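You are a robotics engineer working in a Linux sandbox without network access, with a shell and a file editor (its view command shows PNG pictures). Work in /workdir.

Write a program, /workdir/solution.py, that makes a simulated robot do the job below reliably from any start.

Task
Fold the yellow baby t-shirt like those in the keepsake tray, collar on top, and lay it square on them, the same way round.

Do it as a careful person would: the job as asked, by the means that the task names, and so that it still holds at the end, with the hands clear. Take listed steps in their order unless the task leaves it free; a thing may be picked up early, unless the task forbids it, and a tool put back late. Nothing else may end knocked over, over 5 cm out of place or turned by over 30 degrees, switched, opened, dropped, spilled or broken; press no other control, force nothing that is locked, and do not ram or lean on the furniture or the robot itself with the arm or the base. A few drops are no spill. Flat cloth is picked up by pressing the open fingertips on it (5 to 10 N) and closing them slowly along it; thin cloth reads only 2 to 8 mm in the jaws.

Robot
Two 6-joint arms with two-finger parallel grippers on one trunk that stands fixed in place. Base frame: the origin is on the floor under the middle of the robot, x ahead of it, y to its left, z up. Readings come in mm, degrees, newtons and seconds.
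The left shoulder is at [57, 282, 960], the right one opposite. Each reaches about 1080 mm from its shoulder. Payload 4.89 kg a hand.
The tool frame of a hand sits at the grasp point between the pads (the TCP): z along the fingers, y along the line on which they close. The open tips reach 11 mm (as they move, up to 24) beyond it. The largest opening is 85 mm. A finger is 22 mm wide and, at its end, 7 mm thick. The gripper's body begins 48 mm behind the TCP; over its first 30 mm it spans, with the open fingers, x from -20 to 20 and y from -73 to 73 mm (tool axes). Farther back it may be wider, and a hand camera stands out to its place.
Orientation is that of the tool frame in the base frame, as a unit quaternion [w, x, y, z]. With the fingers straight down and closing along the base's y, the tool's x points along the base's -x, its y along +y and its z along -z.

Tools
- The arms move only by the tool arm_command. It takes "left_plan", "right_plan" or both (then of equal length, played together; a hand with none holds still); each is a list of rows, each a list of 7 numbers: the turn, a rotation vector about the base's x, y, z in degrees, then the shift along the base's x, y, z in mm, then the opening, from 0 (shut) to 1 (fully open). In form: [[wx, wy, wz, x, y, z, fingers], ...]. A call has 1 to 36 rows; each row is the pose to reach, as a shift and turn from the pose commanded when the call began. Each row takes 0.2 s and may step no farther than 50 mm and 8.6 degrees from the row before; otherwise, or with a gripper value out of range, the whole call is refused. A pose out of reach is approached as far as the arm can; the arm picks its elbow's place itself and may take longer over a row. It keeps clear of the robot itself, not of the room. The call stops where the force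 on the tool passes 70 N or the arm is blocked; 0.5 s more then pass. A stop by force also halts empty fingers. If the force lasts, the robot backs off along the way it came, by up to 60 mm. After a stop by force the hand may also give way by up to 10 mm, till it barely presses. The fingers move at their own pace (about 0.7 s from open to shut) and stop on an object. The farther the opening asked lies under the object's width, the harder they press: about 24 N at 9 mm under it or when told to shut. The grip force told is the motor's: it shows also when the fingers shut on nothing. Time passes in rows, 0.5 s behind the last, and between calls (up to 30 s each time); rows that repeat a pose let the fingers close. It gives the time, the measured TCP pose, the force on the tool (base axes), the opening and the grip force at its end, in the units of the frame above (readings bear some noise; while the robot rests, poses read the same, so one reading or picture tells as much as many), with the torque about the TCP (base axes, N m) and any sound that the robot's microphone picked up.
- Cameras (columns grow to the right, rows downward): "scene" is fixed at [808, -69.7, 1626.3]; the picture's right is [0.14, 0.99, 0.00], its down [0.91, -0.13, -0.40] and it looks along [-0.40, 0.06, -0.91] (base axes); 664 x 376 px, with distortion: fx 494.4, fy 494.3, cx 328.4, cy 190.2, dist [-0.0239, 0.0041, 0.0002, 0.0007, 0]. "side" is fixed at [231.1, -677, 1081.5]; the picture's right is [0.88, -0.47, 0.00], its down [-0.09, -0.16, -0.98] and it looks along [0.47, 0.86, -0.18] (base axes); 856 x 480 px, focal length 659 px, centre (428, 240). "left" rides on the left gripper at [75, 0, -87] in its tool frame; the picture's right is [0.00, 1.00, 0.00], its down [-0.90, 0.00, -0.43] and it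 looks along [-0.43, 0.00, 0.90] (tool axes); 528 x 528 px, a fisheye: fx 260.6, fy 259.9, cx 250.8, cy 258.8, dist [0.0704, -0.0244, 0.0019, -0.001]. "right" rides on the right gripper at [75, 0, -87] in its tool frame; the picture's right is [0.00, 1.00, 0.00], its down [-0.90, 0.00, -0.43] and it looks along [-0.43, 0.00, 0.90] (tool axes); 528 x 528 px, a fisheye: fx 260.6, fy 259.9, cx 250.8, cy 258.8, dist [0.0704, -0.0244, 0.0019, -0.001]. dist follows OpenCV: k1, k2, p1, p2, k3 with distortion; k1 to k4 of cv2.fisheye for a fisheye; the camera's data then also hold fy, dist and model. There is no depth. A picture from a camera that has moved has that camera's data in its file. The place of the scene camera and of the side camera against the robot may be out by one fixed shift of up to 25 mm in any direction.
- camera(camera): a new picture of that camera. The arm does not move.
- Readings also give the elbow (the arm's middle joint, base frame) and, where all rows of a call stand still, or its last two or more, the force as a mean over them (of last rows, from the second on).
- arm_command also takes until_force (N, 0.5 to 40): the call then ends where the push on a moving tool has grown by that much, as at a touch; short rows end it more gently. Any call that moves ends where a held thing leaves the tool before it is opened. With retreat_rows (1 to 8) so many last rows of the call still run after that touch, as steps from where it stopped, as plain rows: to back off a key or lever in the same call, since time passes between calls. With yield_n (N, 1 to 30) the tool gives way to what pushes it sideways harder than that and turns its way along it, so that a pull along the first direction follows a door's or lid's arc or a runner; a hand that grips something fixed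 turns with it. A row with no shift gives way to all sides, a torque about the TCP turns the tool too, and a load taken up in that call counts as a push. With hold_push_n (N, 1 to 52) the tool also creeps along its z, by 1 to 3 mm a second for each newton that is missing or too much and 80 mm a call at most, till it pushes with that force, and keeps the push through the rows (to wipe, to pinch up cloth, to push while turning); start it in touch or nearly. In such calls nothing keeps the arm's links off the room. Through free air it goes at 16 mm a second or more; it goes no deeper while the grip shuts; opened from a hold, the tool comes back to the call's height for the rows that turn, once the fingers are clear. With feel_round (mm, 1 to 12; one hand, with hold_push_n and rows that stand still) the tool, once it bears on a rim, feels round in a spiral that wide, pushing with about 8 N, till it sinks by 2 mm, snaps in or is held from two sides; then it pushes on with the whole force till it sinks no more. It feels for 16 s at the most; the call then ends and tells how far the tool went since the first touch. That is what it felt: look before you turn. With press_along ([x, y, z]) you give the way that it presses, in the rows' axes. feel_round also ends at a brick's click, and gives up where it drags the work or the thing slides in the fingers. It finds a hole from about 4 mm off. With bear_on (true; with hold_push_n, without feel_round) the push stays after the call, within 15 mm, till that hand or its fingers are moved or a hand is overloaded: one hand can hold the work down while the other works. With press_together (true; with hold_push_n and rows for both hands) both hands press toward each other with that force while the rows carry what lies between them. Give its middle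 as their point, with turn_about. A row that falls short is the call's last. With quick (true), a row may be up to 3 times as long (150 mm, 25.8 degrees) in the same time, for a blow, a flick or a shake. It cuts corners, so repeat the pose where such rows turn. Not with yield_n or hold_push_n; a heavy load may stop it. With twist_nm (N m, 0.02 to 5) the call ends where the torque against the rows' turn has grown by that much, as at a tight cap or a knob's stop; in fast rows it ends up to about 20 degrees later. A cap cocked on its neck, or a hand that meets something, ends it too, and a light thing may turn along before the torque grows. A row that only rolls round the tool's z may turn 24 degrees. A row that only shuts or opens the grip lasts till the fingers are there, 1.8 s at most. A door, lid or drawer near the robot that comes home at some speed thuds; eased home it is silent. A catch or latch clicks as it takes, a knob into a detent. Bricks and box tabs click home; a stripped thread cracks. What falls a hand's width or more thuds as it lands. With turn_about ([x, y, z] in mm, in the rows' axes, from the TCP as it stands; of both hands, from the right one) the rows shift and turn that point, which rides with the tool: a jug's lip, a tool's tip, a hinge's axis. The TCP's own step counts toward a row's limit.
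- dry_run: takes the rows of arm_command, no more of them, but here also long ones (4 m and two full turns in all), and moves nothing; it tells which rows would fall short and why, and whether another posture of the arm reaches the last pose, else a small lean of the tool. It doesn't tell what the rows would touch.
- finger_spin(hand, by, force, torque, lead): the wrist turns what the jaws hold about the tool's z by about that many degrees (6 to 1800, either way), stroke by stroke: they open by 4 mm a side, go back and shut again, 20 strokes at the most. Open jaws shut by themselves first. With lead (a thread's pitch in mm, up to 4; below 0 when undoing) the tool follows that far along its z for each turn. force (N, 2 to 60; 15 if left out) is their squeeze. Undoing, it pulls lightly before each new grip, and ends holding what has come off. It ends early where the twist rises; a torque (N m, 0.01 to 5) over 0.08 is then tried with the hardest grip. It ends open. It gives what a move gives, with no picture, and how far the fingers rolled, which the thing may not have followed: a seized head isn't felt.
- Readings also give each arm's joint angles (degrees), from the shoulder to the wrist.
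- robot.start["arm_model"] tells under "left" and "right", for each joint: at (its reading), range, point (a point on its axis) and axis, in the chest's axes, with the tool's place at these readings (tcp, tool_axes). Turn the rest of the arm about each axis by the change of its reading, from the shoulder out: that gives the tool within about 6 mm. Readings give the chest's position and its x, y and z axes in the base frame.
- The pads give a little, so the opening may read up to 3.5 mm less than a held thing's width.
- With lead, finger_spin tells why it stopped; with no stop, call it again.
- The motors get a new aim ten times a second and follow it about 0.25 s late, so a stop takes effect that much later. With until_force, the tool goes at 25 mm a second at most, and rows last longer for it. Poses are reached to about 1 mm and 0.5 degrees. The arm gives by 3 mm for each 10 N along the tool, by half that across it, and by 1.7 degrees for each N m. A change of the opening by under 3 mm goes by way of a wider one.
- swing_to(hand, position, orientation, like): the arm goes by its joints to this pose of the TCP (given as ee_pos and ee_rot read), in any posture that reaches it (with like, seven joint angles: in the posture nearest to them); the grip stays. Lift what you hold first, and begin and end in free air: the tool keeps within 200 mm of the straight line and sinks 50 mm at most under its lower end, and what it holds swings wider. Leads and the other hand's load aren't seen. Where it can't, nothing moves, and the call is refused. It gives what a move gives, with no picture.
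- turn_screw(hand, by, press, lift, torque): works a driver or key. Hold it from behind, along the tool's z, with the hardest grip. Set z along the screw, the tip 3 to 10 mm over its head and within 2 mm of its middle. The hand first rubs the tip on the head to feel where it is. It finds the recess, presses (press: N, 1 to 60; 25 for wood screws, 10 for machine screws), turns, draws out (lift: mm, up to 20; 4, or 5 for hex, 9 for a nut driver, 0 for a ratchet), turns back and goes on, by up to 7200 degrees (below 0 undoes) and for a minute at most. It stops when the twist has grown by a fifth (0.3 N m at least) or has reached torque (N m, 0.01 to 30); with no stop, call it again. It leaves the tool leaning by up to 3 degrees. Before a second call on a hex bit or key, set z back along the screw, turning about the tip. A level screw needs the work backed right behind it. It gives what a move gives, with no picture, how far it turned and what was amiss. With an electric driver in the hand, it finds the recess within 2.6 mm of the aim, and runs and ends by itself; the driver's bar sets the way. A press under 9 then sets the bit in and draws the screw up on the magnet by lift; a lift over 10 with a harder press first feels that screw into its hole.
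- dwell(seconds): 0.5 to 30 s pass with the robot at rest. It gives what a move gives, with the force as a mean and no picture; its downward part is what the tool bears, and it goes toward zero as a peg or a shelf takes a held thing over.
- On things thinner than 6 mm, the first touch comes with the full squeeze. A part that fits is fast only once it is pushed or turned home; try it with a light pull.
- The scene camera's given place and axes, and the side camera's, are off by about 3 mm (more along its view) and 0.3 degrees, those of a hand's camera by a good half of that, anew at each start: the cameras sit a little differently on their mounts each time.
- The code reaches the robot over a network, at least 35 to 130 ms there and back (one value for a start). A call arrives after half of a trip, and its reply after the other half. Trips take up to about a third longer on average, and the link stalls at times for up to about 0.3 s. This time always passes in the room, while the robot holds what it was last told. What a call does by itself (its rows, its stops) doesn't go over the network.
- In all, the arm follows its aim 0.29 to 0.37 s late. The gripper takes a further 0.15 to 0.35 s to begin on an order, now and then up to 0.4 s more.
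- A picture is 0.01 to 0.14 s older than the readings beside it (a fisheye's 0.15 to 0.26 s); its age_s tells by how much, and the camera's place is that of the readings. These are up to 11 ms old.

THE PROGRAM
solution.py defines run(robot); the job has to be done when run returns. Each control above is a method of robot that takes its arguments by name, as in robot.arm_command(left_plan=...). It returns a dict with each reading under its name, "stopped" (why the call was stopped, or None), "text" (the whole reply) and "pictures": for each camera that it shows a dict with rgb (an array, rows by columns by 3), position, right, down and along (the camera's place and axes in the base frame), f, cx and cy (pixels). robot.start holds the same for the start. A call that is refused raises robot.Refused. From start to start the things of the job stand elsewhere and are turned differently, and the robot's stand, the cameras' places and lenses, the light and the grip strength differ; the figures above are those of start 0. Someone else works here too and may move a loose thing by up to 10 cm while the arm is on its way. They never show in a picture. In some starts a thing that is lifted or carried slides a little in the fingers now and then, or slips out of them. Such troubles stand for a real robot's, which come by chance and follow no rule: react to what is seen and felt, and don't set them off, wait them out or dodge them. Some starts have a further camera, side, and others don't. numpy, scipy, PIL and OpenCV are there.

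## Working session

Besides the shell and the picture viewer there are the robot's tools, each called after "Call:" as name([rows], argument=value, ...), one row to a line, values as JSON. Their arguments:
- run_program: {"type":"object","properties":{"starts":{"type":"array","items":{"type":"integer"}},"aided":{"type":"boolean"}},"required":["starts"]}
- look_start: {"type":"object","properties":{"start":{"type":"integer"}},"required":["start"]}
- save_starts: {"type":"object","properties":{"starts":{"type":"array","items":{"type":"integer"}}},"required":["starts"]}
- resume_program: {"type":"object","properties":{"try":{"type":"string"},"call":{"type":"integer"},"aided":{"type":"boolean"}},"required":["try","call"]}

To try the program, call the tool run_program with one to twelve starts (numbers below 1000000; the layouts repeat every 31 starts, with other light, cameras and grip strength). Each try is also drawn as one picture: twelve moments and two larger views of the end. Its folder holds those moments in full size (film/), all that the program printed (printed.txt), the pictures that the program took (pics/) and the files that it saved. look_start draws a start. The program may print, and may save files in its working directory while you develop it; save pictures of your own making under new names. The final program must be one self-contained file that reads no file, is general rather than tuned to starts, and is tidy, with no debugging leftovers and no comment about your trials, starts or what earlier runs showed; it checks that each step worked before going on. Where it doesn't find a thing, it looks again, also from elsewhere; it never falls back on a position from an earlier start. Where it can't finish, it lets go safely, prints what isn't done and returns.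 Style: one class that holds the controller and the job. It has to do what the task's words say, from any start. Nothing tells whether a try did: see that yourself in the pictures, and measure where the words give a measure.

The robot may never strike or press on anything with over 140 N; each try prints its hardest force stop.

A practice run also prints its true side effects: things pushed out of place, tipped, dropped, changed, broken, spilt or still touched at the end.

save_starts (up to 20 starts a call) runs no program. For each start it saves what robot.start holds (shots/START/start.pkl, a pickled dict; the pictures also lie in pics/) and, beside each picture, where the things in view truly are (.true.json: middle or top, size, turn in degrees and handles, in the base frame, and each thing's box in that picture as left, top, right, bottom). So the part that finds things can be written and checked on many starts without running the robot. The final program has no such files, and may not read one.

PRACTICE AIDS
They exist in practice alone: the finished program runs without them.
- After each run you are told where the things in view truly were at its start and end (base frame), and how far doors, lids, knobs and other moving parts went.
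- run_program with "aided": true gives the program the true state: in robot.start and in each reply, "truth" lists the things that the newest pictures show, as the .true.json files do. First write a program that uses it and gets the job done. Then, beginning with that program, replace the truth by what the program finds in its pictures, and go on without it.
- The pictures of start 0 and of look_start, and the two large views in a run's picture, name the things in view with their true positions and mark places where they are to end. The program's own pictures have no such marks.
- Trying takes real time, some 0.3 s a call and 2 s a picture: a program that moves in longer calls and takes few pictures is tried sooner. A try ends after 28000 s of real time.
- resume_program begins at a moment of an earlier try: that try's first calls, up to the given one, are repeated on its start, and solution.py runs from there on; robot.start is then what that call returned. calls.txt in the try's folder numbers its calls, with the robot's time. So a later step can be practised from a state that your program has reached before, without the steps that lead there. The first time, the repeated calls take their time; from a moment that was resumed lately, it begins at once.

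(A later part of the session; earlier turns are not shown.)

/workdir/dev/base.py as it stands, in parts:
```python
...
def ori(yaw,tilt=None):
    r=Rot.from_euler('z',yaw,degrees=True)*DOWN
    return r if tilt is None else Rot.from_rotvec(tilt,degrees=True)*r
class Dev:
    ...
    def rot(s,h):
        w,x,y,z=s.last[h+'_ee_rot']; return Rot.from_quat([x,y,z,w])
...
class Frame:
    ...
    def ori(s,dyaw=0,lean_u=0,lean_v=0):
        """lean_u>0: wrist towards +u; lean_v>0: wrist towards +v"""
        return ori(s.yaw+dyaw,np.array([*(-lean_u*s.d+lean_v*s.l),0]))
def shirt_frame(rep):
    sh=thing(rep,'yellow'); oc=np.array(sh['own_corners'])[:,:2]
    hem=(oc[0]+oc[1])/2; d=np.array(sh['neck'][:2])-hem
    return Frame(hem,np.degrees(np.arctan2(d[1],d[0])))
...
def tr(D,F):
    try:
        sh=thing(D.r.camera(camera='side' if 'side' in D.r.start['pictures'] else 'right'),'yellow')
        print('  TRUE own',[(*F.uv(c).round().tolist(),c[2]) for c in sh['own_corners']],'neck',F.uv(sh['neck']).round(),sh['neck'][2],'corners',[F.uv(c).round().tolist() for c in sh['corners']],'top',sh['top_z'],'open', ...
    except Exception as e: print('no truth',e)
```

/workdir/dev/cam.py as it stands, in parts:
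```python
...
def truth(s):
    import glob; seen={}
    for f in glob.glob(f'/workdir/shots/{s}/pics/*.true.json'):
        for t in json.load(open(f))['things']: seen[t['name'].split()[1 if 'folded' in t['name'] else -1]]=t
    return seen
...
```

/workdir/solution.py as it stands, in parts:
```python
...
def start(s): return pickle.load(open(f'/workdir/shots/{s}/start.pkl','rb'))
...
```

```bash
cd /workdir/dev; cat > reach.py <<'E'
from cam import *
from base import *
SIDE={'left':1,'right':-1}
def slack(h,pos,rot):
    ax=rot.apply([0,0,1]); w=pos-242*ax-np.array([60,420*SIDE[h],960]); hd=np.arctan2(w[1],w[0])+SIDE[h]*np.arcsin(134/np.hypot(*w[:2]))
    ah=np.array([np.cos(hd),np.sin(hd),0]); a,b=ax@ah,ax[2]; link=np.array([-b,a])/np.hypot(a,b)
    return 817-np.linalg.norm(np.array([w@ah,w[2]])-100*link)
if __name__=='__main__':
  for s in range(31):
    T=truth(s); tr=T.get('tray')
    if not tr: continue
    F=shirt_frame({'truth':list(T.values())}); G=Frame(tr['centre'],tr['yaw']+90); dy=45 if G.yaw>20 else 0; Dr=Frame((0,0),dy)
    out=[]
    for tilt,l0 in((7,-12),(15,-20),(25,-20)):
        for sh in range(0,400,10):
            H=Frame(G.o+sh*Dr.l,G.yaw)
            P=[(92,215,l0),(92,191,l0),(12,106,min(l0,-20)),(-48,51,-30),(-73,34,-35)]
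            sl=min(slack('left',H(50,v,784+z),H.ori(-90,tilt,ln)) for v,z,ln in P)
            if sl>20: break
        sr=min(slack('right',H(-50,v,784+z),H.ori(90,-7,ln)) for v,z,ln in P)
        out.append((sh,round(sr)))
    gap=(F(0,176,0)[:2]-G.o)@Dr.l
    sd=[round(slack('left',F(65,305,766),F.ori(0,0,-12))),round(slack('left',F(-65+100,305,766),F.ori(0,0,-12))),round(slack('right',F(83+100,30,772),F.ori(0,30,0))),round(slack('right',F(100-50,176,970),F.ori(90,-7,0)))]
    print(s,out,'gap',round(gap),'push slack',round(slack('right',G(-135,0,830),G.ori(90,30))),sd)
E
python3 reach.py
```

```text
0 [(130, 31), (100, 46), (70, 30)] gap 395 push slack 75 [292, 263, 295, 133]
3 [(200, -3), (160, 13), (120, -6)] gap 355 push slack -5 [196, 168, 270, 137]
4 [(140, 60), (90, 68), (50, 47)] gap 374 push slack 89 [294, 263, 376, 127]
5 [(70, 30), (30, 40), (0, 24)] gap 390 push slack 106 [355, 326, 313, 172]
7 [(130, 66), (90, 80), (50, 58)] gap 370 push slack 100 [292, 262, 349, 178]
8 [(290, 424), (240, 448), (200, 435)] gap 366 push slack 449 [36, 12, 438, 383]
10 [(80, 44), (40, 55), (0, 33)] gap 413 push slack 113 [330, 305, 194, 138]
11 [(170, -22), (130, -10), (90, -30)] gap 356 push slack 0 [214, 186, 302, 122]
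12 [(130, -2), (90, 10), (50, -10)] gap 348 push slack 41 [243, 214, 292, 119]
13 [(120, 22), (80, 32), (40, 11)] gap 373 push slack 70 [295, 265, 361, 130]
14 [(130, -7), (90, 6), (50, -14)] gap 382 push slack 35 [278, 249, 273, 118]
16 [(100, -23), (60, -9), (20, -29)] gap 410 push slack 35 [347, 319, 274, 132]
17 [(280, 390), (230, 415), (190, 404)] gap 349 push slack 432 [76, 50, 481, 425]
18 [(80, 32), (40, 44), (0, 22)] gap 392 push slack 100 [355, 325, 331, 161]
19 [(280, 416), (230, 442), (190, 429)] gap 396 push slack 453 [95, 74, 380, 418]
20 [(240, 59), (190, 68), (160, 51)] gap 404 push slack 25 [214, 185, 350, 158]
21 [(110, 31), (70, 41), (30, 20)] gap 343 push slack 84 [248, 220, 278, 151]
23 [(150, 13), (100, 21), (70, 5)] gap 351 push slack 44 [235, 206, 308, 110]
25 [(100, -29), (60, -16), (10, -40)] gap 390 push slack 32 [291, 265, 183, 78]
26 [(150, 0), (110, 15), (70, -5)] gap 397 push slack 27 [308, 278, 358, 156]
27 [(130, 54), (90, 64), (60, 48)] gap 407 push slack 96 [281, 254, 234, 140]
28 [(150, 11), (100, 19), (60, -2)] gap 374 push slack 41 [267, 238, 306, 151]
29 [(160, 15), (110, 23), (80, 7)] gap 391 push slack 38 [267, 238, 301, 125]
```

```bash
mkdir -p /workdir/src; cd /workdir; cat > src/survey.py <<'E'
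import json, os
import cv2
import numpy as np
from scipy.spatial.transform import Rotation


class ShirtFolder:
    SIDE = {'left': 1, 'right': -1}

    def __init__(self, robot):
        self.robot = robot
        self.state = robot.start
        self.grip = {hand: min(1.0, robot.start[hand + '_opening'] / 85) for hand in self.SIDE}
        self.base = {hand: np.add(robot.start['arm_model'][hand]['point'][0], robot.start['chest position'])
                     for hand in self.SIDE}
        self.table = None

    @staticmethod
    def axes(frame):
        angle = np.radians(frame[2])
        return np.array([-np.sin(angle), np.cos(angle)]), np.array([np.cos(angle), np.sin(angle)])

    def shifted(self, frame, u, v, turn=0.0):
        left, ahead = self.axes(frame)
        return np.array([*(frame[:2] + u * left + v * ahead), frame[2] + turn])

    def pose(self, frame, u, v, height, spin=0, lean_u=0, lean_v=0):
        left, ahead = self.axes(frame)
        lean = Rotation.from_rotvec([*(lean_v * left - lean_u * ahead), 0], degrees=True)
        upright = Rotation.from_euler('yz', [180, frame[2] + spin], degrees=True)
        return np.array([*self.shifted(frame, u, v)[:2], self.table + height]), lean * upright

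    def slack(self, hand, pose):
        axis = pose[1].apply([0, 0, 1])
        wrist = pose[0] - 242 * axis - self.base[hand]
        heading = np.arctan2(wrist[1], wrist[0]) + self.SIDE[hand] * np.arcsin(min(1, 134 / np.hypot(*wrist[:2])))
        ahead = np.array([np.cos(heading), np.sin(heading), 0])
        link = np.array([-axis[2], axis @ ahead])
        return 817 - np.linalg.norm([wrist @ ahead, wrist[2]] - 100 * link / np.linalg.norm(link))

    def where(self, hand):
        w, x, y, z = self.state[hand + '_ee_rot']
        return np.array(self.state[hand + '_ee_pos'], float), Rotation.from_quat([x, y, z, w])

    def move(self, ways, step=45, **options):
        rows = {hand: [(*self.where(hand), self.grip[hand])] for hand in ways}
        for goals in zip(*ways.values()):
            legs = {hand: (rows[hand][-1], place - rows[hand][-1][0], (rot * rows[hand][-1][1].inv()).as_rotvec(), grip)
                    for hand, ((place, rot), grip) in zip(ways, goals)}
            count = max(int(max(np.linalg.norm(shift) / step, np.degrees(np.linalg.norm(turn)) / 8)) + 1
                        for _, shift, turn, _ in legs.values())
            for hand, ((place, rot, old), shift, turn, grip) in legs.items():
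                rows[hand] += [(place + part * shift, Rotation.from_rotvec(part * turn) * rot, old + part * (grip - old))
                               for part in np.arange(1, count + 1) / count]
        for first in range(1, len(next(iter(rows.values()))), 36):
            plans = {}
            for hand in ways:
                origin, back = self.where(hand)[0], self.where(hand)[1].inv()
                plans[hand + '_plan'] = [[*(rot * back).as_rotvec(degrees=True).tolist(), *(place - origin).tolist(),
                                          float(np.clip(grip, 0, 1))] for place, rot, grip in rows[hand][first:first + 36]]
                self.grip[hand] = plans[hand + '_plan'][-1][6]
            self.state = self.robot.arm_command(**plans, **options)
            if self.state['stopped']:
                print('STOP', self.state['stopped'])
                return False
        err = [np.linalg.norm(self.where(hand)[0] - rows[hand][-1][0]) for hand in ways]
        if max(err) > 6: print('SHORT', err)
        return max(err) < 6

    def view_pose(self, hand, frame, u, v):
        left, ahead = self.axes(frame)
        home = self.base[hand][:2] - self.shifted(frame, u, v)[:2]
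        du, dv = home @ left / np.linalg.norm(home), home @ ahead / np.linalg.norm(home)
        for back in range(0, 400, 10):
            pose = self.pose(frame, u + back * du, v + 25 + back * dv, 290, 0, back * du / 5, back * dv / 5 - 10)
            if self.slack(hand, pose) > 30:
                break
        return pose

    @staticmethod
    def warp(pic, image, points):
        x, y, z = np.moveaxis((points - pic['position']) @ np.array([pic['right'], pic['down'], pic['along']]).T, -1, 0)
        k = list(pic.get('dist', [])) + [0] * 5
        if pic.get('model') == 'fisheye':
            off = np.hypot(x, y) + 1e-9
            t = np.arctan2(off, z)
            gain = t * (1 + k[0] * t ** 2 + k[1] * t ** 4 + k[2] * t ** 6 + k[3] * t ** 8) / off
            a, b, seen = x * gain, y * gain, t < 1.35
        else:
            a, b = x / np.maximum(z, 1), y / np.maximum(z, 1)
            r2 = a * a + b * b
            gain = 1 + k[0] * r2 + k[1] * r2 ** 2
            a, b, seen = a * gain, b * gain, (z > 1) & (r2 < 1.5)
        columns = np.where(seen, pic['f'] * a + pic['cx'], -9).astype('f4')
        rows = np.where(seen, pic.get('fy', pic['f']) * b + pic['cy'], -9).astype('f4')
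        return cv2.remap(image, columns, rows, cv2.INTER_LINEAR)

    def snap(self, tag, *cams):
        for c in cams:
            r = self.robot.camera(camera=c)
            for t in r.get('truth') or []:
                self.truth[t['name']] = t
            p = dict(r['pictures'][c]); cv2.imwrite(f'{tag}_{c}.png', p.pop('rgb')[:, :, ::-1])
            json.dump({k: (np.asarray(v).tolist()) for k, v in p.items()}, open(f'{tag}_{c}.json', 'w'))

    def run(self):
        self.table = 740
        self.truth = {t['name']: t for t in self.robot.start['truth']}
        sh = self.truth['yellow baby t-shirt']
        rough = np.array([*sh['centre'][:2], 0.0])
        self.move({'left': [(self.view_pose('left', rough, 0, 0), 1)], 'right': [(self.view_pose('right', rough, -380, 0), 1)]})
        self.snap('a', 'left', 'right')
        oc = np.array(sh['own_corners'])[:, :2]; hem = (oc[0] + oc[1]) / 2; d = np.array(sh['neck'][:2]) - hem
        F = np.array([*hem, np.degrees(np.arctan2(d[1], d[0]))])
        self.move({'left': [(self.view_pose('left', F, 0, 176), 1)], 'right': [(self.view_pose('right', F, -380, 176), 1)]})
        self.snap('b', 'left', 'right')
        t = self.truth['cream keepsake tray']; T = np.array([*t['centre'][:2], t['yaw'] + 90])
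        self.move({'right': [(self.view_pose('right', T, 0, 0), 1)]})
        self.snap('c', 'right')
        self.move({'left': [(self.pose(F, 65, 305, 160, 0, 0, -12), .35), (self.pose(F, 65, 305, 80, 0, 0, -12), .35)],
                   'right': [(self.pose(F, 83, 30, 160), .35), (self.pose(F, 83, 30, 80), .35)]})
        self.snap('d', 'left', 'right')
        json.dump(self.truth, open('truth.json', 'w'))


def run(robot):
    ShirtFolder(robot).run()
E
cp src/survey.py solution.py; python3 - <<'E'
from scipy.spatial.transform import Rotation as R
print(R.from_euler('yz',[180,30],degrees=True).as_matrix().round(2)); print((R.from_euler('z',30,degrees=True)*R.from_quat([0,1,0,0])).as_matrix().round(2))
E
```

```text
[[-0.87 -0.5   0.  ]
 [-0.5   0.87  0.  ]
 [-0.    0.   -1.  ]]
[[-0.87 -0.5   0.  ]
 [-0.5   0.87  0.  ]
 [-0.    0.   -1.  ]]
```

Call:
run_program(starts=[0,1,2,3,4,5,6,7,8,9,10,11], aided=true)

```text
start 0: the program ran to its end; ended at 9 s after 11 calls; force stops 0; side effects: none; picture: runs/012_start0/film.png
truly, at the start (base frame, mm): yellow baby t-shirt middle [641.0, 64.0, 742.0], its own corners (two of the hem, then the upper outer ends) [[418.0, 24.0, 742.0], [614.0, -161.0, 744.0], [853.0, -15.0, 743.0], [549.0, 271.0, 743.0]], the middle of its top edge [751.0, 181.0, 742.0], 100% lying open; folded cream baby top middle [877.0, -264.0, 774.0], turned -34.0 degrees; folded blue baby top middle [876.0, -254.0, 754.0], turned -36.0 degrees; cream keepsake tray middle [877.0, -259.0, 752.0], turned -35.0 degrees
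truly, at the end (base frame, mm): yellow baby t-shirt middle [641.0, 64.0, 742.0], its own corners (two of the hem, then the upper outer ends) [[418.0, 24.0, 742.0], [614.0, -161.0, 744.0], [853.0, -15.0, 743.0], [549.0, 271.0, 743.0]], the middle of its top edge [751.0, 181.0, 742.0], 100% lying open

start 1: the program ran to its end; ended at 9 s after 11 calls; force stops 0; side effects: none; picture: runs/012_start1/film.png
truly, at the start (base frame, mm): yellow baby t-shirt middle [689.0, 26.0, 742.0], its own corners (two of the hem, then the upper outer ends) [[464.0, 8.0, 742.0], [641.0, -195.0, 744.0], [893.0, -74.0, 743.0], [618.0, 241.0, 743.0]], the middle of its top edge [811.0, 131.0, 742.0], 100% lying open; folded cream baby top middle [961.0, -249.0, 774.0], turned -49.0 degrees
truly, at the end (base frame, mm): yellow baby t-shirt middle [689.0, 26.0, 742.0], its own corners (two of the hem, then the upper outer ends) [[464.0, 8.0, 742.0], [641.0, -195.0, 744.0], [893.0, -74.0, 743.0], [618.0, 241.0, 743.0]], the middle of its top edge [811.0, 131.0, 742.0], 100% lying open

start 2: the program ran to its end; ended at 10 s after 11 calls; force stops 0; side effects: none; picture: runs/012_start2/film.png
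truly, at the start (base frame, mm): yellow baby t-shirt middle [634.0, 122.0, 742.0], its own corners (two of the hem, then the upper outer ends) [[407.0, 121.0, 742.0], [569.0, -94.0, 744.0], [829.0, 8.0, 743.0], [578.0, 342.0, 743.0]], the middle of its top edge [762.0, 219.0, 742.0], 100% lying open
truly, at the end (base frame, mm): yellow baby t-shirt middle [634.0, 122.0, 742.0], its own corners (two of the hem, then the upper outer ends) [[407.0, 121.0, 742.0], [569.0, -94.0, 744.0], [829.0, 8.0, 743.0], [578.0, 342.0, 743.0]], the middle of its top edge [762.0, 219.0, 742.0], 100% lying open

start 3: the program ran to its end; ended at 11 s after 11 calls; force stops 0; side effects: none; picture: runs/012_start3/film.png
truly, at the start (base frame, mm): yellow baby t-shirt middle [688.0, -11.0, 742.0], its own corners (two of the hem, then the upper outer ends) [[462.0, -5.0, 742.0], [616.0, -226.0, 744.0], [880.0, -132.0, 743.0], [640.0, 210.0, 743.0]], the middle of its top edge [820.0, 81.0, 742.0], 100% lying open; folded cream baby top middle [960.0, -242.0, 774.0], turned -55.0 degrees; folded blue baby top middle [969.0, -244.0, 754.0], turned -56.0 degrees; cream keepsake tray middle [962.0, -238.0, 752.0], turned -55.0 degrees
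truly, at the end (base frame, mm): yellow baby t-shirt middle [688.0, -11.0, 742.0], its own corners (two of the hem, then the upper outer ends) [[462.0, -5.0, 742.0], [616.0, -226.0, 744.0], [880.0, -132.0, 743.0], [640.0, 210.0, 743.0]], the middle of its top edge [820.0, 81.0, 742.0], 100% lying open; folded blue baby top middle [969.0, -244.0, 754.0], turned -56.0 degrees; folded cream baby top middle [960.0, -242.0, 774.0], turned -55.0 degrees; cream keepsake tray middle [962.0, -238.0, 752.0], turned -55.0 degrees

start 4: the program ran to its end; ended at 10 s after 11 calls; force stops 0; side effects: none; picture: runs/012_start4/film.png
truly, at the start (base frame, mm): yellow baby t-shirt middle [659.0, 58.0, 742.0], its own corners (two of the hem, then the upper outer ends) [[452.0, -36.0, 742.0], [688.0, -167.0, 744.0], [884.0, 32.0, 743.0], [519.0, 236.0, 743.0]], the middle of its top edge [737.0, 198.0, 742.0], 100% lying open; folded cream baby top middle [869.0, -265.0, 774.0], turned -55.0 degrees; folded blue baby top middle [878.0, -267.0, 754.0], turned -56.0 degrees; cream keepsake tray middle [871.0, -261.0, 752.0], turned -55.0 degrees
truly, at the end (base frame, mm): yellow baby t-shirt middle [659.0, 58.0, 742.0], its own corners (two of the hem, then the upper outer ends) [[452.0, -36.0, 742.0], [688.0, -167.0, 744.0], [884.0, 32.0, 743.0], [519.0, 236.0, 743.0]], the middle of its top edge [737.0, 198.0, 742.0], 100% lying open; folded cream baby top middle [869.0, -265.0, 774.0], turned -55.0 degrees; folded blue baby top middle [878.0, -267.0, 754.0], turned -56.0 degrees; cream keepsake tray middle [871.0, -261.0, 752.0], turned -55.0 degrees

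start 5: the program ran to its end; ended at 9 s after 11 calls; force stops 0; side effects: none; picture: runs/012_start5/film.png
truly, at the start (base frame, mm): yellow baby t-shirt middle [577.0, 72.0, 742.0], its own corners (two of the hem, then the upper outer ends) [[354.0, 29.0, 742.0], [552.0, -153.0, 744.0], [790.0, -5.0, 743.0], [482.0, 278.0, 743.0]], the middle of its top edge [686.0, 190.0, 742.0], 100% lying open; folded cream baby top middle [839.0, -223.0, 774.0], turned -37.0 degrees; folded blue baby top middle [839.0, -213.0, 754.0], turned -38.0 degrees; cream keepsake tray middle [839.0, -218.0, 752.0], turned -38.0 degrees
truly, at the end (base frame, mm): yellow baby t-shirt middle [577.0, 72.0, 742.0], its own corners (two of the hem, then the upper outer ends) [[354.0, 29.0, 742.0], [552.0, -153.0, 744.0], [790.0, -5.0, 743.0], [482.0, 278.0, 743.0]], the middle of its top edge [686.0, 190.0, 742.0], 100% lying open

start 6: the program ran to its end; ended at 9 s after 11 calls; force stops 0; side effects: none; picture: runs/012_start6/film.png
truly, at the start (base frame, mm): yellow baby t-shirt middle [664.0, 136.0, 742.0], its own corners (two of the hem, then the upper outer ends) [[438.0, 124.0, 742.0], [609.0, -84.0, 744.0], [865.0, 31.0, 743.0], [598.0, 353.0, 743.0]], the middle of its top edge [788.0, 238.0, 742.0], 100% lying open; folded cream baby top middle [895.0, -143.0, 774.0], turned -47.0 degrees
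truly, at the end (base frame, mm): yellow baby t-shirt middle [664.0, 136.0, 742.0], its own corners (two of the hem, then the upper outer ends) [[438.0, 124.0, 742.0], [609.0, -84.0, 744.0], [865.0, 31.0, 743.0], [598.0, 353.0, 743.0]], the middle of its top edge [788.0, 238.0, 742.0], 100% lying open; folded blue baby top middle [899.0, -140.0, 754.0], turned -48.0 degrees; folded cream baby top middle [895.0, -143.0, 774.0], turned -47.0 degrees; cream keepsake tray middle [895.0, -139.0, 752.0], turned -47.0 degrees

start 7: the program ran to its end; ended at 9 s after 11 calls; force stops 0; side effects: none; picture: runs/012_start7/film.png
truly, at the start (base frame, mm): yellow baby t-shirt middle [618.0, 17.0, 742.0], its own corners (two of the hem, then the upper outer ends) [[395.0, -24.0, 742.0], [591.0, -208.0, 744.0], [830.0, -62.0, 743.0], [525.0, 224.0, 743.0]], the middle of its top edge [728.0, 134.0, 742.0], 100% lying open; folded cream baby top middle [860.0, -268.0, 774.0], turned -55.0 degrees; folded blue baby top middle [869.0, -270.0, 754.0], turned -56.0 degrees; cream keepsake tray middle [861.0, -264.0, 752.0], turned -56.0 degrees
truly, at the end (base frame, mm): yellow baby t-shirt middle [618.0, 17.0, 742.0], its own corners (two of the hem, then the upper outer ends) [[395.0, -24.0, 742.0], [591.0, -208.0, 744.0], [830.0, -62.0, 743.0], [525.0, 224.0, 743.0]], the middle of its top edge [728.0, 134.0, 742.0], 100% lying open

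start 8: the program ran to its end; ended at 10 s after 11 calls; force stops 0; side effects: none; picture: runs/012_start8/film.png
truly, at the start (base frame, mm): yellow baby t-shirt middle [531.0, -350.0, 742.0], its own corners (two of the hem, then the upper outer ends) [[348.0, -216.0, 742.0], [350.0, -486.0, 744.0], [620.0, -558.0, 743.0], [617.0, -140.0, 743.0]], the middle of its top edge [692.0, -349.0, 742.0], 100% lying open; folded cream baby top middle [416.0, -719.0, 774.0], turned -86.0 degrees; folded blue baby top middle [423.0, -716.0, 754.0], turned -88.0 degrees; cream keepsake tray middle [419.0, -716.0, 752.0], turned -87.0 degrees
truly, at the end (base frame, mm): yellow baby t-shirt middle [531.0, -350.0, 742.0], its own corners (two of the hem, then the upper outer ends) [[348.0, -216.0, 742.0], [350.0, -486.0, 744.0], [620.0, -558.0, 743.0], [617.0, -140.0, 743.0]], the middle of its top edge [692.0, -349.0, 742.0], 100% lying open

start 9: the program ran to its end; ended at 9 s after 11 calls; force stops 0; side effects: none; picture: runs/012_start9/film.png
truly, at the start (base frame, mm): yellow baby t-shirt middle [694.0, -42.0, 742.0], its own corners (two of the hem, then the upper outer ends) [[475.0, -99.0, 742.0], [685.0, -268.0, 744.0], [912.0, -105.0, 743.0], [587.0, 158.0, 743.0]], the middle of its top edge [796.0, 83.0, 742.0], 100% lying open
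truly, at the end (base frame, mm): yellow baby t-shirt middle [694.0, -42.0, 742.0], its own corners (two of the hem, then the upper outer ends) [[475.0, -99.0, 742.0], [685.0, -268.0, 744.0], [912.0, -105.0, 743.0], [587.0, 158.0, 743.0]], the middle of its top edge [796.0, 83.0, 742.0], 100% lying open
SHORT [np.float64(4.937524018476799), np.float64(7.118249011813845)]

start 10: the program ran to its end; ended at 9 s after 11 calls; force stops 0; side effects: none; picture: runs/012_start10/film.png
truly, at the start (base frame, mm): yellow baby t-shirt middle [592.0, 102.0, 742.0], its own corners (two of the hem, then the upper outer ends) [[366.0, 113.0, 742.0], [515.0, -111.0, 744.0], [781.0, -24.0, 743.0], [549.0, 324.0, 743.0]], the middle of its top edge [726.0, 191.0, 742.0], 100% lying open; folded cream baby top middle [837.0, -239.0, 774.0], turned -43.0 degrees; folded blue baby top middle [841.0, -233.0, 754.0], turned -44.0 degrees; cream keepsake tray middle [838.0, -235.0, 752.0], turned -44.0 degrees
truly, at the end (base frame, mm): yellow baby t-shirt middle [592.0, 102.0, 742.0], its own corners (two of the hem, then the upper outer ends) [[366.0, 113.0, 742.0], [515.0, -111.0, 744.0], [781.0, -24.0, 743.0], [549.0, 324.0, 743.0]], the middle of its top edge [726.0, 191.0, 742.0], 100% lying open

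start 11: the program ran to its end; ended at 10 s after 11 calls; force stops 0; side effects: none; picture: runs/012_start11/film.png
truly, at the start (base frame, mm): yellow baby t-shirt middle [696.0, 11.0, 742.0], its own corners (two of the hem, then the upper outer ends) [[471.0, -19.0, 742.0], [658.0, -212.0, 744.0], [904.0, -78.0, 743.0], [613.0, 222.0, 743.0]], the middle of its top edge [811.0, 123.0, 742.0], 100% lying open; folded cream baby top middle [950.0, -242.0, 774.0], turned -37.0 degrees; folded blue baby top middle [950.0, -233.0, 754.0], turned -39.0 degrees; cream keepsake tray middle [950.0, -237.0, 752.0], turned -38.0 degrees
truly, at the end (base frame, mm): yellow baby t-shirt middle [696.0, 11.0, 742.0], its own corners (two of the hem, then the upper outer ends) [[471.0, -19.0, 742.0], [658.0, -212.0, 744.0], [904.0, -78.0, 743.0], [613.0, 222.0, 743.0]], the middle of its top edge [811.0, 123.0, 742.0], 100% lying open; folded blue baby top middle [950.0, -233.0, 754.0], turned -39.0 degrees; folded cream baby top middle [950.0, -242.0, 774.0], turned -37.0 degrees; cream keepsake tray middle [950.0, -237.0, 752.0], turned -38.0 degrees
```

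Call:
run_program(starts=[43,44,45,46,47,48,49,50,51,52,53,54], aided=true)

```text
start 43: the program ran to its end; ended at 10 s after 11 calls; force stops 0; side effects: none; picture: runs/013_start43/film.png
truly, at the start (base frame, mm): yellow baby t-shirt middle [680.0, 39.0, 742.0], its own corners (two of the hem, then the upper outer ends) [[456.0, 5.0, 742.0], [647.0, -185.0, 744.0], [890.0, -45.0, 743.0], [593.0, 249.0, 743.0]], the middle of its top edge [793.0, 154.0, 742.0], 100% lying open; folded cream baby top middle [907.0, -231.0, 774.0], turned -40.0 degrees; folded blue baby top middle [909.0, -222.0, 754.0], turned -41.0 degrees; cream keepsake tray middle [907.0, -226.0, 752.0], turned -40.0 degrees
truly, at the end (base frame, mm): yellow baby t-shirt middle [680.0, 39.0, 742.0], its own corners (two of the hem, then the upper outer ends) [[456.0, 5.0, 742.0], [647.0, -185.0, 744.0], [890.0, -45.0, 743.0], [593.0, 249.0, 743.0]], the middle of its top edge [793.0, 154.0, 742.0], 100% lying open; folded blue baby top middle [909.0, -222.0, 754.0], turned -41.0 degrees

start 44: the program ran to its end; ended at 11 s after 11 calls; force stops 0; side effects: none; picture: runs/013_start44/film.png
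truly, at the start (base frame, mm): yellow baby t-shirt middle [652.0, 58.0, 742.0], its own corners (two of the hem, then the upper outer ends) [[442.0, -24.0, 742.0], [670.0, -167.0, 744.0], [876.0, 21.0, 743.0], [522.0, 243.0, 743.0]], the middle of its top edge [738.0, 194.0, 742.0], 100% lying open; folded cream baby top middle [880.0, -249.0, 774.0], turned -38.0 degrees; folded blue baby top middle [880.0, -240.0, 754.0], turned -39.0 degrees; cream keepsake tray middle [880.0, -244.0, 752.0], turned -38.0 degrees
truly, at the end (base frame, mm): yellow baby t-shirt middle [652.0, 58.0, 742.0], its own corners (two of the hem, then the upper outer ends) [[442.0, -24.0, 742.0], [670.0, -167.0, 744.0], [876.0, 21.0, 743.0], [522.0, 243.0, 743.0]], the middle of its top edge [738.0, 194.0, 742.0], 100% lying open; folded blue baby top middle [880.0, -240.0, 754.0], turned -39.0 degrees; folded cream baby top middle [880.0, -249.0, 774.0], turned -38.0 degrees; cream keepsake tray middle [880.0, -244.0, 752.0], turned -38.0 degrees

start 45: the program ran to its end; ended at 10 s after 11 calls; force stops 0; side effects: none; picture: runs/013_start45/film.png
truly, at the start (base frame, mm): yellow baby t-shirt middle [655.0, 70.0, 742.0], its own corners (two of the hem, then the upper outer ends) [[431.0, 36.0, 742.0], [622.0, -154.0, 744.0], [865.0, -16.0, 743.0], [569.0, 279.0, 743.0]], the middle of its top edge [769.0, 184.0, 742.0], 100% lying open
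truly, at the end (base frame, mm): yellow baby t-shirt middle [655.0, 70.0, 742.0], its own corners (two of the hem, then the upper outer ends) [[431.0, 36.0, 742.0], [622.0, -154.0, 744.0], [865.0, -16.0, 743.0], [569.0, 279.0, 743.0]], the middle of its top edge [769.0, 184.0, 742.0], 100% lying open

start 46: the program ran to its end; ended at 9 s after 11 calls; force stops 0; side effects: none; picture: runs/013_start46/film.png
truly, at the start (base frame, mm): yellow baby t-shirt middle [661.0, 21.0, 742.0], its own corners (two of the hem, then the upper outer ends) [[435.0, 27.0, 742.0], [590.0, -193.0, 744.0], [853.0, -100.0, 743.0], [613.0, 243.0, 743.0]], the middle of its top edge [793.0, 114.0, 742.0], 100% lying open
truly, at the end (base frame, mm): yellow baby t-shirt middle [661.0, 21.0, 742.0], its own corners (two of the hem, then the upper outer ends) [[435.0, 27.0, 742.0], [590.0, -193.0, 744.0], [853.0, -100.0, 743.0], [613.0, 243.0, 743.0]], the middle of its top edge [793.0, 114.0, 742.0], 100% lying open; folded blue baby top middle [937.0, -211.0, 754.0], turned -47.0 degrees; folded cream baby top middle [933.0, -214.0, 774.0], turned -46.0 degrees; cream keepsake tray middle [934.0, -209.0, 752.0], turned -47.0 degrees

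start 47: the program ran to its end; ended at 9 s after 11 calls; force stops 0; side effects: none; picture: runs/013_start47/film.png
truly, at the start (base frame, mm): yellow baby t-shirt middle [601.0, 107.0, 742.0], its own corners (two of the hem, then the upper outer ends) [[379.0, 63.0, 742.0], [578.0, -118.0, 744.0], [815.0, 31.0, 743.0], [506.0, 312.0, 743.0]], the middle of its top edge [710.0, 226.0, 742.0], 100% lying open; folded cream baby top middle [901.0, -177.0, 774.0], turned -42.0 degrees
truly, at the end (base frame, mm): yellow baby t-shirt middle [601.0, 107.0, 742.0], its own corners (two of the hem, then the upper outer ends) [[379.0, 63.0, 742.0], [578.0, -118.0, 744.0], [815.0, 31.0, 743.0], [506.0, 312.0, 743.0]], the middle of its top edge [710.0, 226.0, 742.0], 100% lying open

start 48: the program ran to its end; ended at 8 s after 11 calls; force stops 0; side effects: none; picture: runs/013_start48/film.png
truly, at the start (base frame, mm): yellow baby t-shirt middle [479.0, -345.0, 742.0], its own corners (two of the hem, then the upper outer ends) [[290.0, -220.0, 742.0], [304.0, -489.0, 744.0], [578.0, -549.0, 743.0], [555.0, -131.0, 743.0]], the middle of its top edge [639.0, -336.0, 742.0], 100% lying open; folded cream baby top middle [453.0, -698.0, 774.0], turned -80.0 degrees; folded blue baby top middle [459.0, -690.0, 754.0], turned -81.0 degrees; cream keepsake tray middle [456.0, -694.0, 752.0], turned -80.0 degrees
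truly, at the end (base frame, mm): yellow baby t-shirt middle [479.0, -345.0, 742.0], its own corners (two of the hem, then the upper outer ends) [[290.0, -220.0, 742.0], [304.0, -489.0, 744.0], [578.0, -549.0, 743.0], [555.0, -131.0, 743.0]], the middle of its top edge [639.0, -336.0, 742.0], 100% lying open; folded blue baby top middle [459.0, -690.0, 754.0], turned -81.0 degrees

start 49: the program ran to its end; ended at 11 s after 11 calls; force stops 0; side effects: none; picture: runs/013_start49/film.png
truly, at the start (base frame, mm): yellow baby t-shirt middle [588.0, 78.0, 742.0], its own corners (two of the hem, then the upper outer ends) [[370.0, 19.0, 742.0], [582.0, -148.0, 744.0], [807.0, 18.0, 743.0], [478.0, 277.0, 743.0]], the middle of its top edge [688.0, 205.0, 742.0], 100% lying open; folded cream baby top middle [846.0, -222.0, 774.0], turned -44.0 degrees; folded blue baby top middle [850.0, -217.0, 754.0], turned -45.0 degrees; cream keepsake tray middle [847.0, -218.0, 752.0], turned -44.0 degrees
truly, at the end (base frame, mm): yellow baby t-shirt middle [588.0, 78.0, 742.0], its own corners (two of the hem, then the upper outer ends) [[370.0, 19.0, 742.0], [582.0, -148.0, 744.0], [807.0, 18.0, 743.0], [478.0, 277.0, 743.0]], the middle of its top edge [688.0, 205.0, 742.0], 100% lying open

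start 50: the program ran to its end; ended at 8 s after 11 calls; force stops 0; side effects: none; picture: runs/013_start50/film.png
truly, at the start (base frame, mm): yellow baby t-shirt middle [473.0, -300.0, 742.0], its own corners (two of the hem, then the upper outer ends) [[314.0, -139.0, 742.0], [272.0, -405.0, 744.0], [527.0, -520.0, 743.0], [592.0, -108.0, 743.0]], the middle of its top edge [632.0, -325.0, 742.0], 100% lying open; folded cream baby top middle [429.0, -698.0, 774.0], turned -86.0 degrees; folded blue baby top middle [436.0, -694.0, 754.0], turned -87.0 degrees; cream keepsake tray middle [432.0, -695.0, 752.0], turned -87.0 degrees
truly, at the end (base frame, mm): yellow baby t-shirt middle [473.0, -300.0, 742.0], its own corners (two of the hem, then the upper outer ends) [[314.0, -139.0, 742.0], [272.0, -405.0, 744.0], [527.0, -520.0, 743.0], [592.0, -108.0, 743.0]], the middle of its top edge [632.0, -325.0, 742.0], 100% lying open

start 51: the program ran to its end; ended at 11 s after 11 calls; force stops 0; side effects: none; picture: runs/013_start51/film.png
truly, at the start (base frame, mm): yellow baby t-shirt middle [676.0, -28.0, 742.0], its own corners (two of the hem, then the upper outer ends) [[452.0, -60.0, 742.0], [641.0, -251.0, 744.0], [886.0, -115.0, 743.0], [592.0, 182.0, 743.0]], the middle of its top edge [791.0, 85.0, 742.0], 100% lying open; folded cream baby top middle [943.0, -337.0, 774.0], turned -55.0 degrees; folded blue baby top middle [952.0, -339.0, 754.0], turned -57.0 degrees; cream keepsake tray middle [944.0, -332.0, 752.0], turned -56.0 degrees
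truly, at the end (base frame, mm): yellow baby t-shirt middle [676.0, -28.0, 742.0], its own corners (two of the hem, then the upper outer ends) [[452.0, -60.0, 742.0], [641.0, -251.0, 744.0], [886.0, -115.0, 743.0], [592.0, 182.0, 743.0]], the middle of its top edge [791.0, 85.0, 742.0], 100% lying open

start 52: the program ran to its end; ended at 9 s after 11 calls; force stops 0; side effects: none; picture: runs/013_start52/film.png
truly, at the start (base frame, mm): yellow baby t-shirt middle [651.0, 18.0, 742.0], its own corners (two of the hem, then the upper outer ends) [[424.0, 13.0, 742.0], [588.0, -200.0, 744.0], [847.0, -94.0, 743.0], [592.0, 237.0, 743.0]], the middle of its top edge [778.0, 116.0, 742.0], 100% lying open; folded cream baby top middle [867.0, -253.0, 774.0], turned -39.0 degrees; folded blue baby top middle [869.0, -245.0, 754.0], turned -41.0 degrees; cream keepsake tray middle [868.0, -248.0, 752.0], turned -40.0 degrees
truly, at the end (base frame, mm): yellow baby t-shirt middle [651.0, 18.0, 742.0], its own corners (two of the hem, then the upper outer ends) [[424.0, 13.0, 742.0], [588.0, -200.0, 744.0], [847.0, -94.0, 743.0], [592.0, 237.0, 743.0]], the middle of its top edge [778.0, 116.0, 742.0], 100% lying open; folded blue baby top middle [869.0, -245.0, 754.0], turned -41.0 degrees; folded cream baby top middle [867.0, -253.0, 774.0], turned -39.0 degrees; cream keepsake tray middle [868.0, -248.0, 752.0], turned -40.0 degrees

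start 53: the program ran to its end; ended at 12 s after 11 calls; force stops 0; side effects: none; picture: runs/013_start53/film.png
truly, at the start (base frame, mm): yellow baby t-shirt middle [655.0, -19.0, 742.0], its own corners (two of the hem, then the upper outer ends) [[431.0, -52.0, 742.0], [621.0, -243.0, 744.0], [865.0, -106.0, 743.0], [570.0, 190.0, 743.0]], the middle of its top edge [769.0, 94.0, 742.0], 100% lying open; folded cream baby top middle [847.0, -302.0, 774.0], turned -44.0 degrees; folded blue baby top middle [851.0, -296.0, 754.0], turned -45.0 degrees; cream keepsake tray middle [848.0, -297.0, 752.0], turned -44.0 degrees
truly, at the end (base frame, mm): yellow baby t-shirt middle [655.0, -19.0, 742.0], its own corners (two of the hem, then the upper outer ends) [[431.0, -52.0, 742.0], [621.0, -243.0, 744.0], [865.0, -106.0, 743.0], [570.0, 190.0, 743.0]], the middle of its top edge [769.0, 94.0, 742.0], 100% lying open; folded cream baby top middle [847.0, -302.0, 774.0], turned -44.0 degrees; folded blue baby top middle [851.0, -296.0, 754.0], turned -45.0 degrees; cream keepsake tray middle [848.0, -297.0, 752.0], turned -44.0 degrees

start 54: the program ran to its end; ended at 11 s after 11 calls; force stops 0; side effects: none; picture: runs/013_start54/film.png
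truly, at the start (base frame, mm): yellow baby t-shirt middle [693.0, 37.0, 742.0], its own corners (two of the hem, then the upper outer ends) [[472.0, -11.0, 742.0], [674.0, -188.0, 744.0], [908.0, -35.0, 743.0], [594.0, 241.0, 743.0]], the middle of its top edge [799.0, 158.0, 742.0], 100% lying open; folded cream baby top middle [908.0, -249.0, 774.0], turned -42.0 degrees; folded blue baby top middle [912.0, -242.0, 754.0], turned -43.0 degrees; cream keepsake tray middle [909.0, -244.0, 752.0], turned -43.0 degrees
truly, at the end (base frame, mm): yellow baby t-shirt middle [693.0, 37.0, 742.0], its own corners (two of the hem, then the upper outer ends) [[472.0, -11.0, 742.0], [674.0, -188.0, 744.0], [908.0, -35.0, 743.0], [594.0, 241.0, 743.0]], the middle of its top edge [799.0, 158.0, 742.0], 100% lying open; folded cream baby top middle [908.0, -249.0, 774.0], turned -42.0 degrees; folded blue baby top middle [912.0, -242.0, 754.0], turned -43.0 degrees; cream keepsake tray middle [909.0, -244.0, 752.0], turned -43.0 degrees
```

Call:
run_program(starts=[86,87,88,89,90,91,92], aided=true)

```text
start 86: the program ran to its end; ended at 11 s after 11 calls; force stops 0; side effects: none; picture: runs/014_start86/film.png
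truly, at the start (base frame, mm): yellow baby t-shirt middle [596.0, 64.0, 742.0], its own corners (two of the hem, then the upper outer ends) [[370.0, 55.0, 742.0], [538.0, -155.0, 744.0], [795.0, -45.0, 743.0], [534.0, 282.0, 743.0]], the middle of its top edge [722.0, 164.0, 742.0], 100% lying open; folded cream baby top middle [913.0, -222.0, 774.0], turned -32.0 degrees; folded blue baby top middle [912.0, -212.0, 754.0], turned -33.0 degrees
truly, at the end (base frame, mm): yellow baby t-shirt middle [596.0, 64.0, 742.0], its own corners (two of the hem, then the upper outer ends) [[370.0, 55.0, 742.0], [538.0, -155.0, 744.0], [795.0, -45.0, 743.0], [534.0, 282.0, 743.0]], the middle of its top edge [722.0, 164.0, 742.0], 100% lying open

start 87: the program ran to its end; ended at 11 s after 11 calls; force stops 0; side effects: none; picture: runs/014_start87/film.png
truly, at the start (base frame, mm): yellow baby t-shirt middle [655.0, 131.0, 742.0], its own corners (two of the hem, then the upper outer ends) [[429.0, 118.0, 742.0], [601.0, -89.0, 744.0], [856.0, 27.0, 743.0], [588.0, 348.0, 743.0]], the middle of its top edge [778.0, 234.0, 742.0], 100% lying open
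truly, at the end (base frame, mm): yellow baby t-shirt middle [655.0, 131.0, 742.0], its own corners (two of the hem, then the upper outer ends) [[429.0, 118.0, 742.0], [601.0, -89.0, 744.0], [856.0, 27.0, 743.0], [588.0, 348.0, 743.0]], the middle of its top edge [778.0, 234.0, 742.0], 100% lying open

start 88: the program ran to its end; ended at 12 s after 11 calls; force stops 0; side effects: none; picture: runs/014_start88/film.png
truly, at the start (base frame, mm): yellow baby t-shirt middle [626.0, 47.0, 742.0], its own corners (two of the hem, then the upper outer ends) [[409.0, -19.0, 742.0], [625.0, -180.0, 744.0], [846.0, -8.0, 743.0], [511.0, 242.0, 743.0]], the middle of its top edge [722.0, 176.0, 742.0], 100% lying open; folded cream baby top middle [923.0, -223.0, 774.0], turned -50.0 degrees; folded blue baby top middle [929.0, -222.0, 754.0], turned -52.0 degrees; cream keepsake tray middle [924.0, -218.0, 752.0], turned -51.0 degrees
truly, at the end (base frame, mm): yellow baby t-shirt middle [626.0, 47.0, 742.0], its own corners (two of the hem, then the upper outer ends) [[409.0, -19.0, 742.0], [625.0, -180.0, 744.0], [846.0, -8.0, 743.0], [511.0, 242.0, 743.0]], the middle of its top edge [722.0, 176.0, 742.0], 100% lying open

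start 89: the program ran to its end; ended at 11 s after 11 calls; force stops 0; side effects: none; picture: runs/014_start89/film.png
truly, at the start (base frame, mm): yellow baby t-shirt middle [630.0, 59.0, 742.0], its own corners (two of the hem, then the upper outer ends) [[404.0, 63.0, 742.0], [560.0, -156.0, 744.0], [823.0, -60.0, 743.0], [580.0, 280.0, 743.0]], the middle of its top edge [761.0, 153.0, 742.0], 100% lying open; folded cream baby top middle [862.0, -287.0, 774.0], turned -39.0 degrees; folded blue baby top middle [863.0, -279.0, 754.0], turned -40.0 degrees; cream keepsake tray middle [862.0, -283.0, 752.0], turned -40.0 degrees
truly, at the end (base frame, mm): yellow baby t-shirt middle [630.0, 59.0, 742.0], its own corners (two of the hem, then the upper outer ends) [[404.0, 63.0, 742.0], [560.0, -156.0, 744.0], [823.0, -60.0, 743.0], [580.0, 280.0, 743.0]], the middle of its top edge [761.0, 153.0, 742.0], 100% lying open

start 90: the program ran to its end; ended at 9 s after 11 calls; force stops 0; side effects: none; picture: runs/014_start90/film.png
truly, at the start (base frame, mm): yellow baby t-shirt middle [645.0, 28.0, 742.0], its own corners (two of the hem, then the upper outer ends) [[420.0, 1.0, 742.0], [604.0, -195.0, 744.0], [852.0, -65.0, 743.0], [565.0, 240.0, 743.0]], the middle of its top edge [762.0, 138.0, 742.0], 100% lying open; folded cream baby top middle [910.0, -240.0, 774.0], turned -45.0 degrees; folded blue baby top middle [914.0, -236.0, 754.0], turned -46.0 degrees; cream keepsake tray middle [911.0, -235.0, 752.0], turned -45.0 degrees
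truly, at the end (base frame, mm): yellow baby t-shirt middle [645.0, 28.0, 742.0], its own corners (two of the hem, then the upper outer ends) [[420.0, 1.0, 742.0], [604.0, -195.0, 744.0], [852.0, -65.0, 743.0], [565.0, 240.0, 743.0]], the middle of its top edge [762.0, 138.0, 742.0], 100% lying open

start 91: the program ran to its end; ended at 11 s after 11 calls; force stops 0; side effects: none; picture: runs/014_start91/film.png
truly, at the start (base frame, mm): yellow baby t-shirt middle [663.0, 51.0, 742.0], its own corners (two of the hem, then the upper outer ends) [[440.0, 9.0, 742.0], [637.0, -174.0, 744.0], [876.0, -27.0, 743.0], [569.0, 257.0, 743.0]], the middle of its top edge [772.0, 169.0, 742.0], 100% lying open; folded cream baby top middle [916.0, -253.0, 774.0], turned -44.0 degrees; folded blue baby top middle [919.0, -249.0, 754.0], turned -46.0 degrees; cream keepsake tray middle [916.0, -249.0, 752.0], turned -45.0 degrees
truly, at the end (base frame, mm): yellow baby t-shirt middle [663.0, 51.0, 742.0], its own corners (two of the hem, then the upper outer ends) [[440.0, 9.0, 742.0], [637.0, -174.0, 744.0], [876.0, -27.0, 743.0], [569.0, 257.0, 743.0]], the middle of its top edge [772.0, 169.0, 742.0], 100% lying open

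start 92: the program ran to its end; ended at 10 s after 11 calls; force stops 0; side effects: none; picture: runs/014_start92/film.png
truly, at the start (base frame, mm): yellow baby t-shirt middle [658.0, 79.0, 742.0], its own corners (two of the hem, then the upper outer ends) [[432.0, 89.0, 742.0], [583.0, -134.0, 744.0], [848.0, -45.0, 743.0], [614.0, 301.0, 743.0]], the middle of its top edge [792.0, 169.0, 742.0], 100% lying open; folded cream baby top middle [866.0, -237.0, 774.0], turned -45.0 degrees; folded blue baby top middle [870.0, -233.0, 754.0], turned -46.0 degrees; cream keepsake tray middle [867.0, -233.0, 752.0], turned -46.0 degrees
truly, at the end (base frame, mm): yellow baby t-shirt middle [658.0, 79.0, 742.0], its own corners (two of the hem, then the upper outer ends) [[432.0, 89.0, 742.0], [583.0, -134.0, 744.0], [848.0, -45.0, 743.0], [614.0, 301.0, 743.0]], the middle of its top edge [792.0, 169.0, 742.0], 100% lying open
```

```bash
cd /workdir; python3 - <<'E'
import glob,cv2,numpy as np
ds=sorted(glob.glob('runs/01[234]_*'),key=lambda d:int(d.split('start')[1]))
print(len(ds))
ims=[]
for d in ds[:4]+ds[8:9]+ds[14:15]:
    ims.append(np.vstack([cv2.resize(cv2.imread(f'{d}/{t}.png'),(300,300),interpolation=cv2.INTER_AREA) for t in('a_left','b_left','b_right','c_right')]))
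cv2.imwrite('pics/a.png',np.hstack(ims))
E
```

```text
31
```

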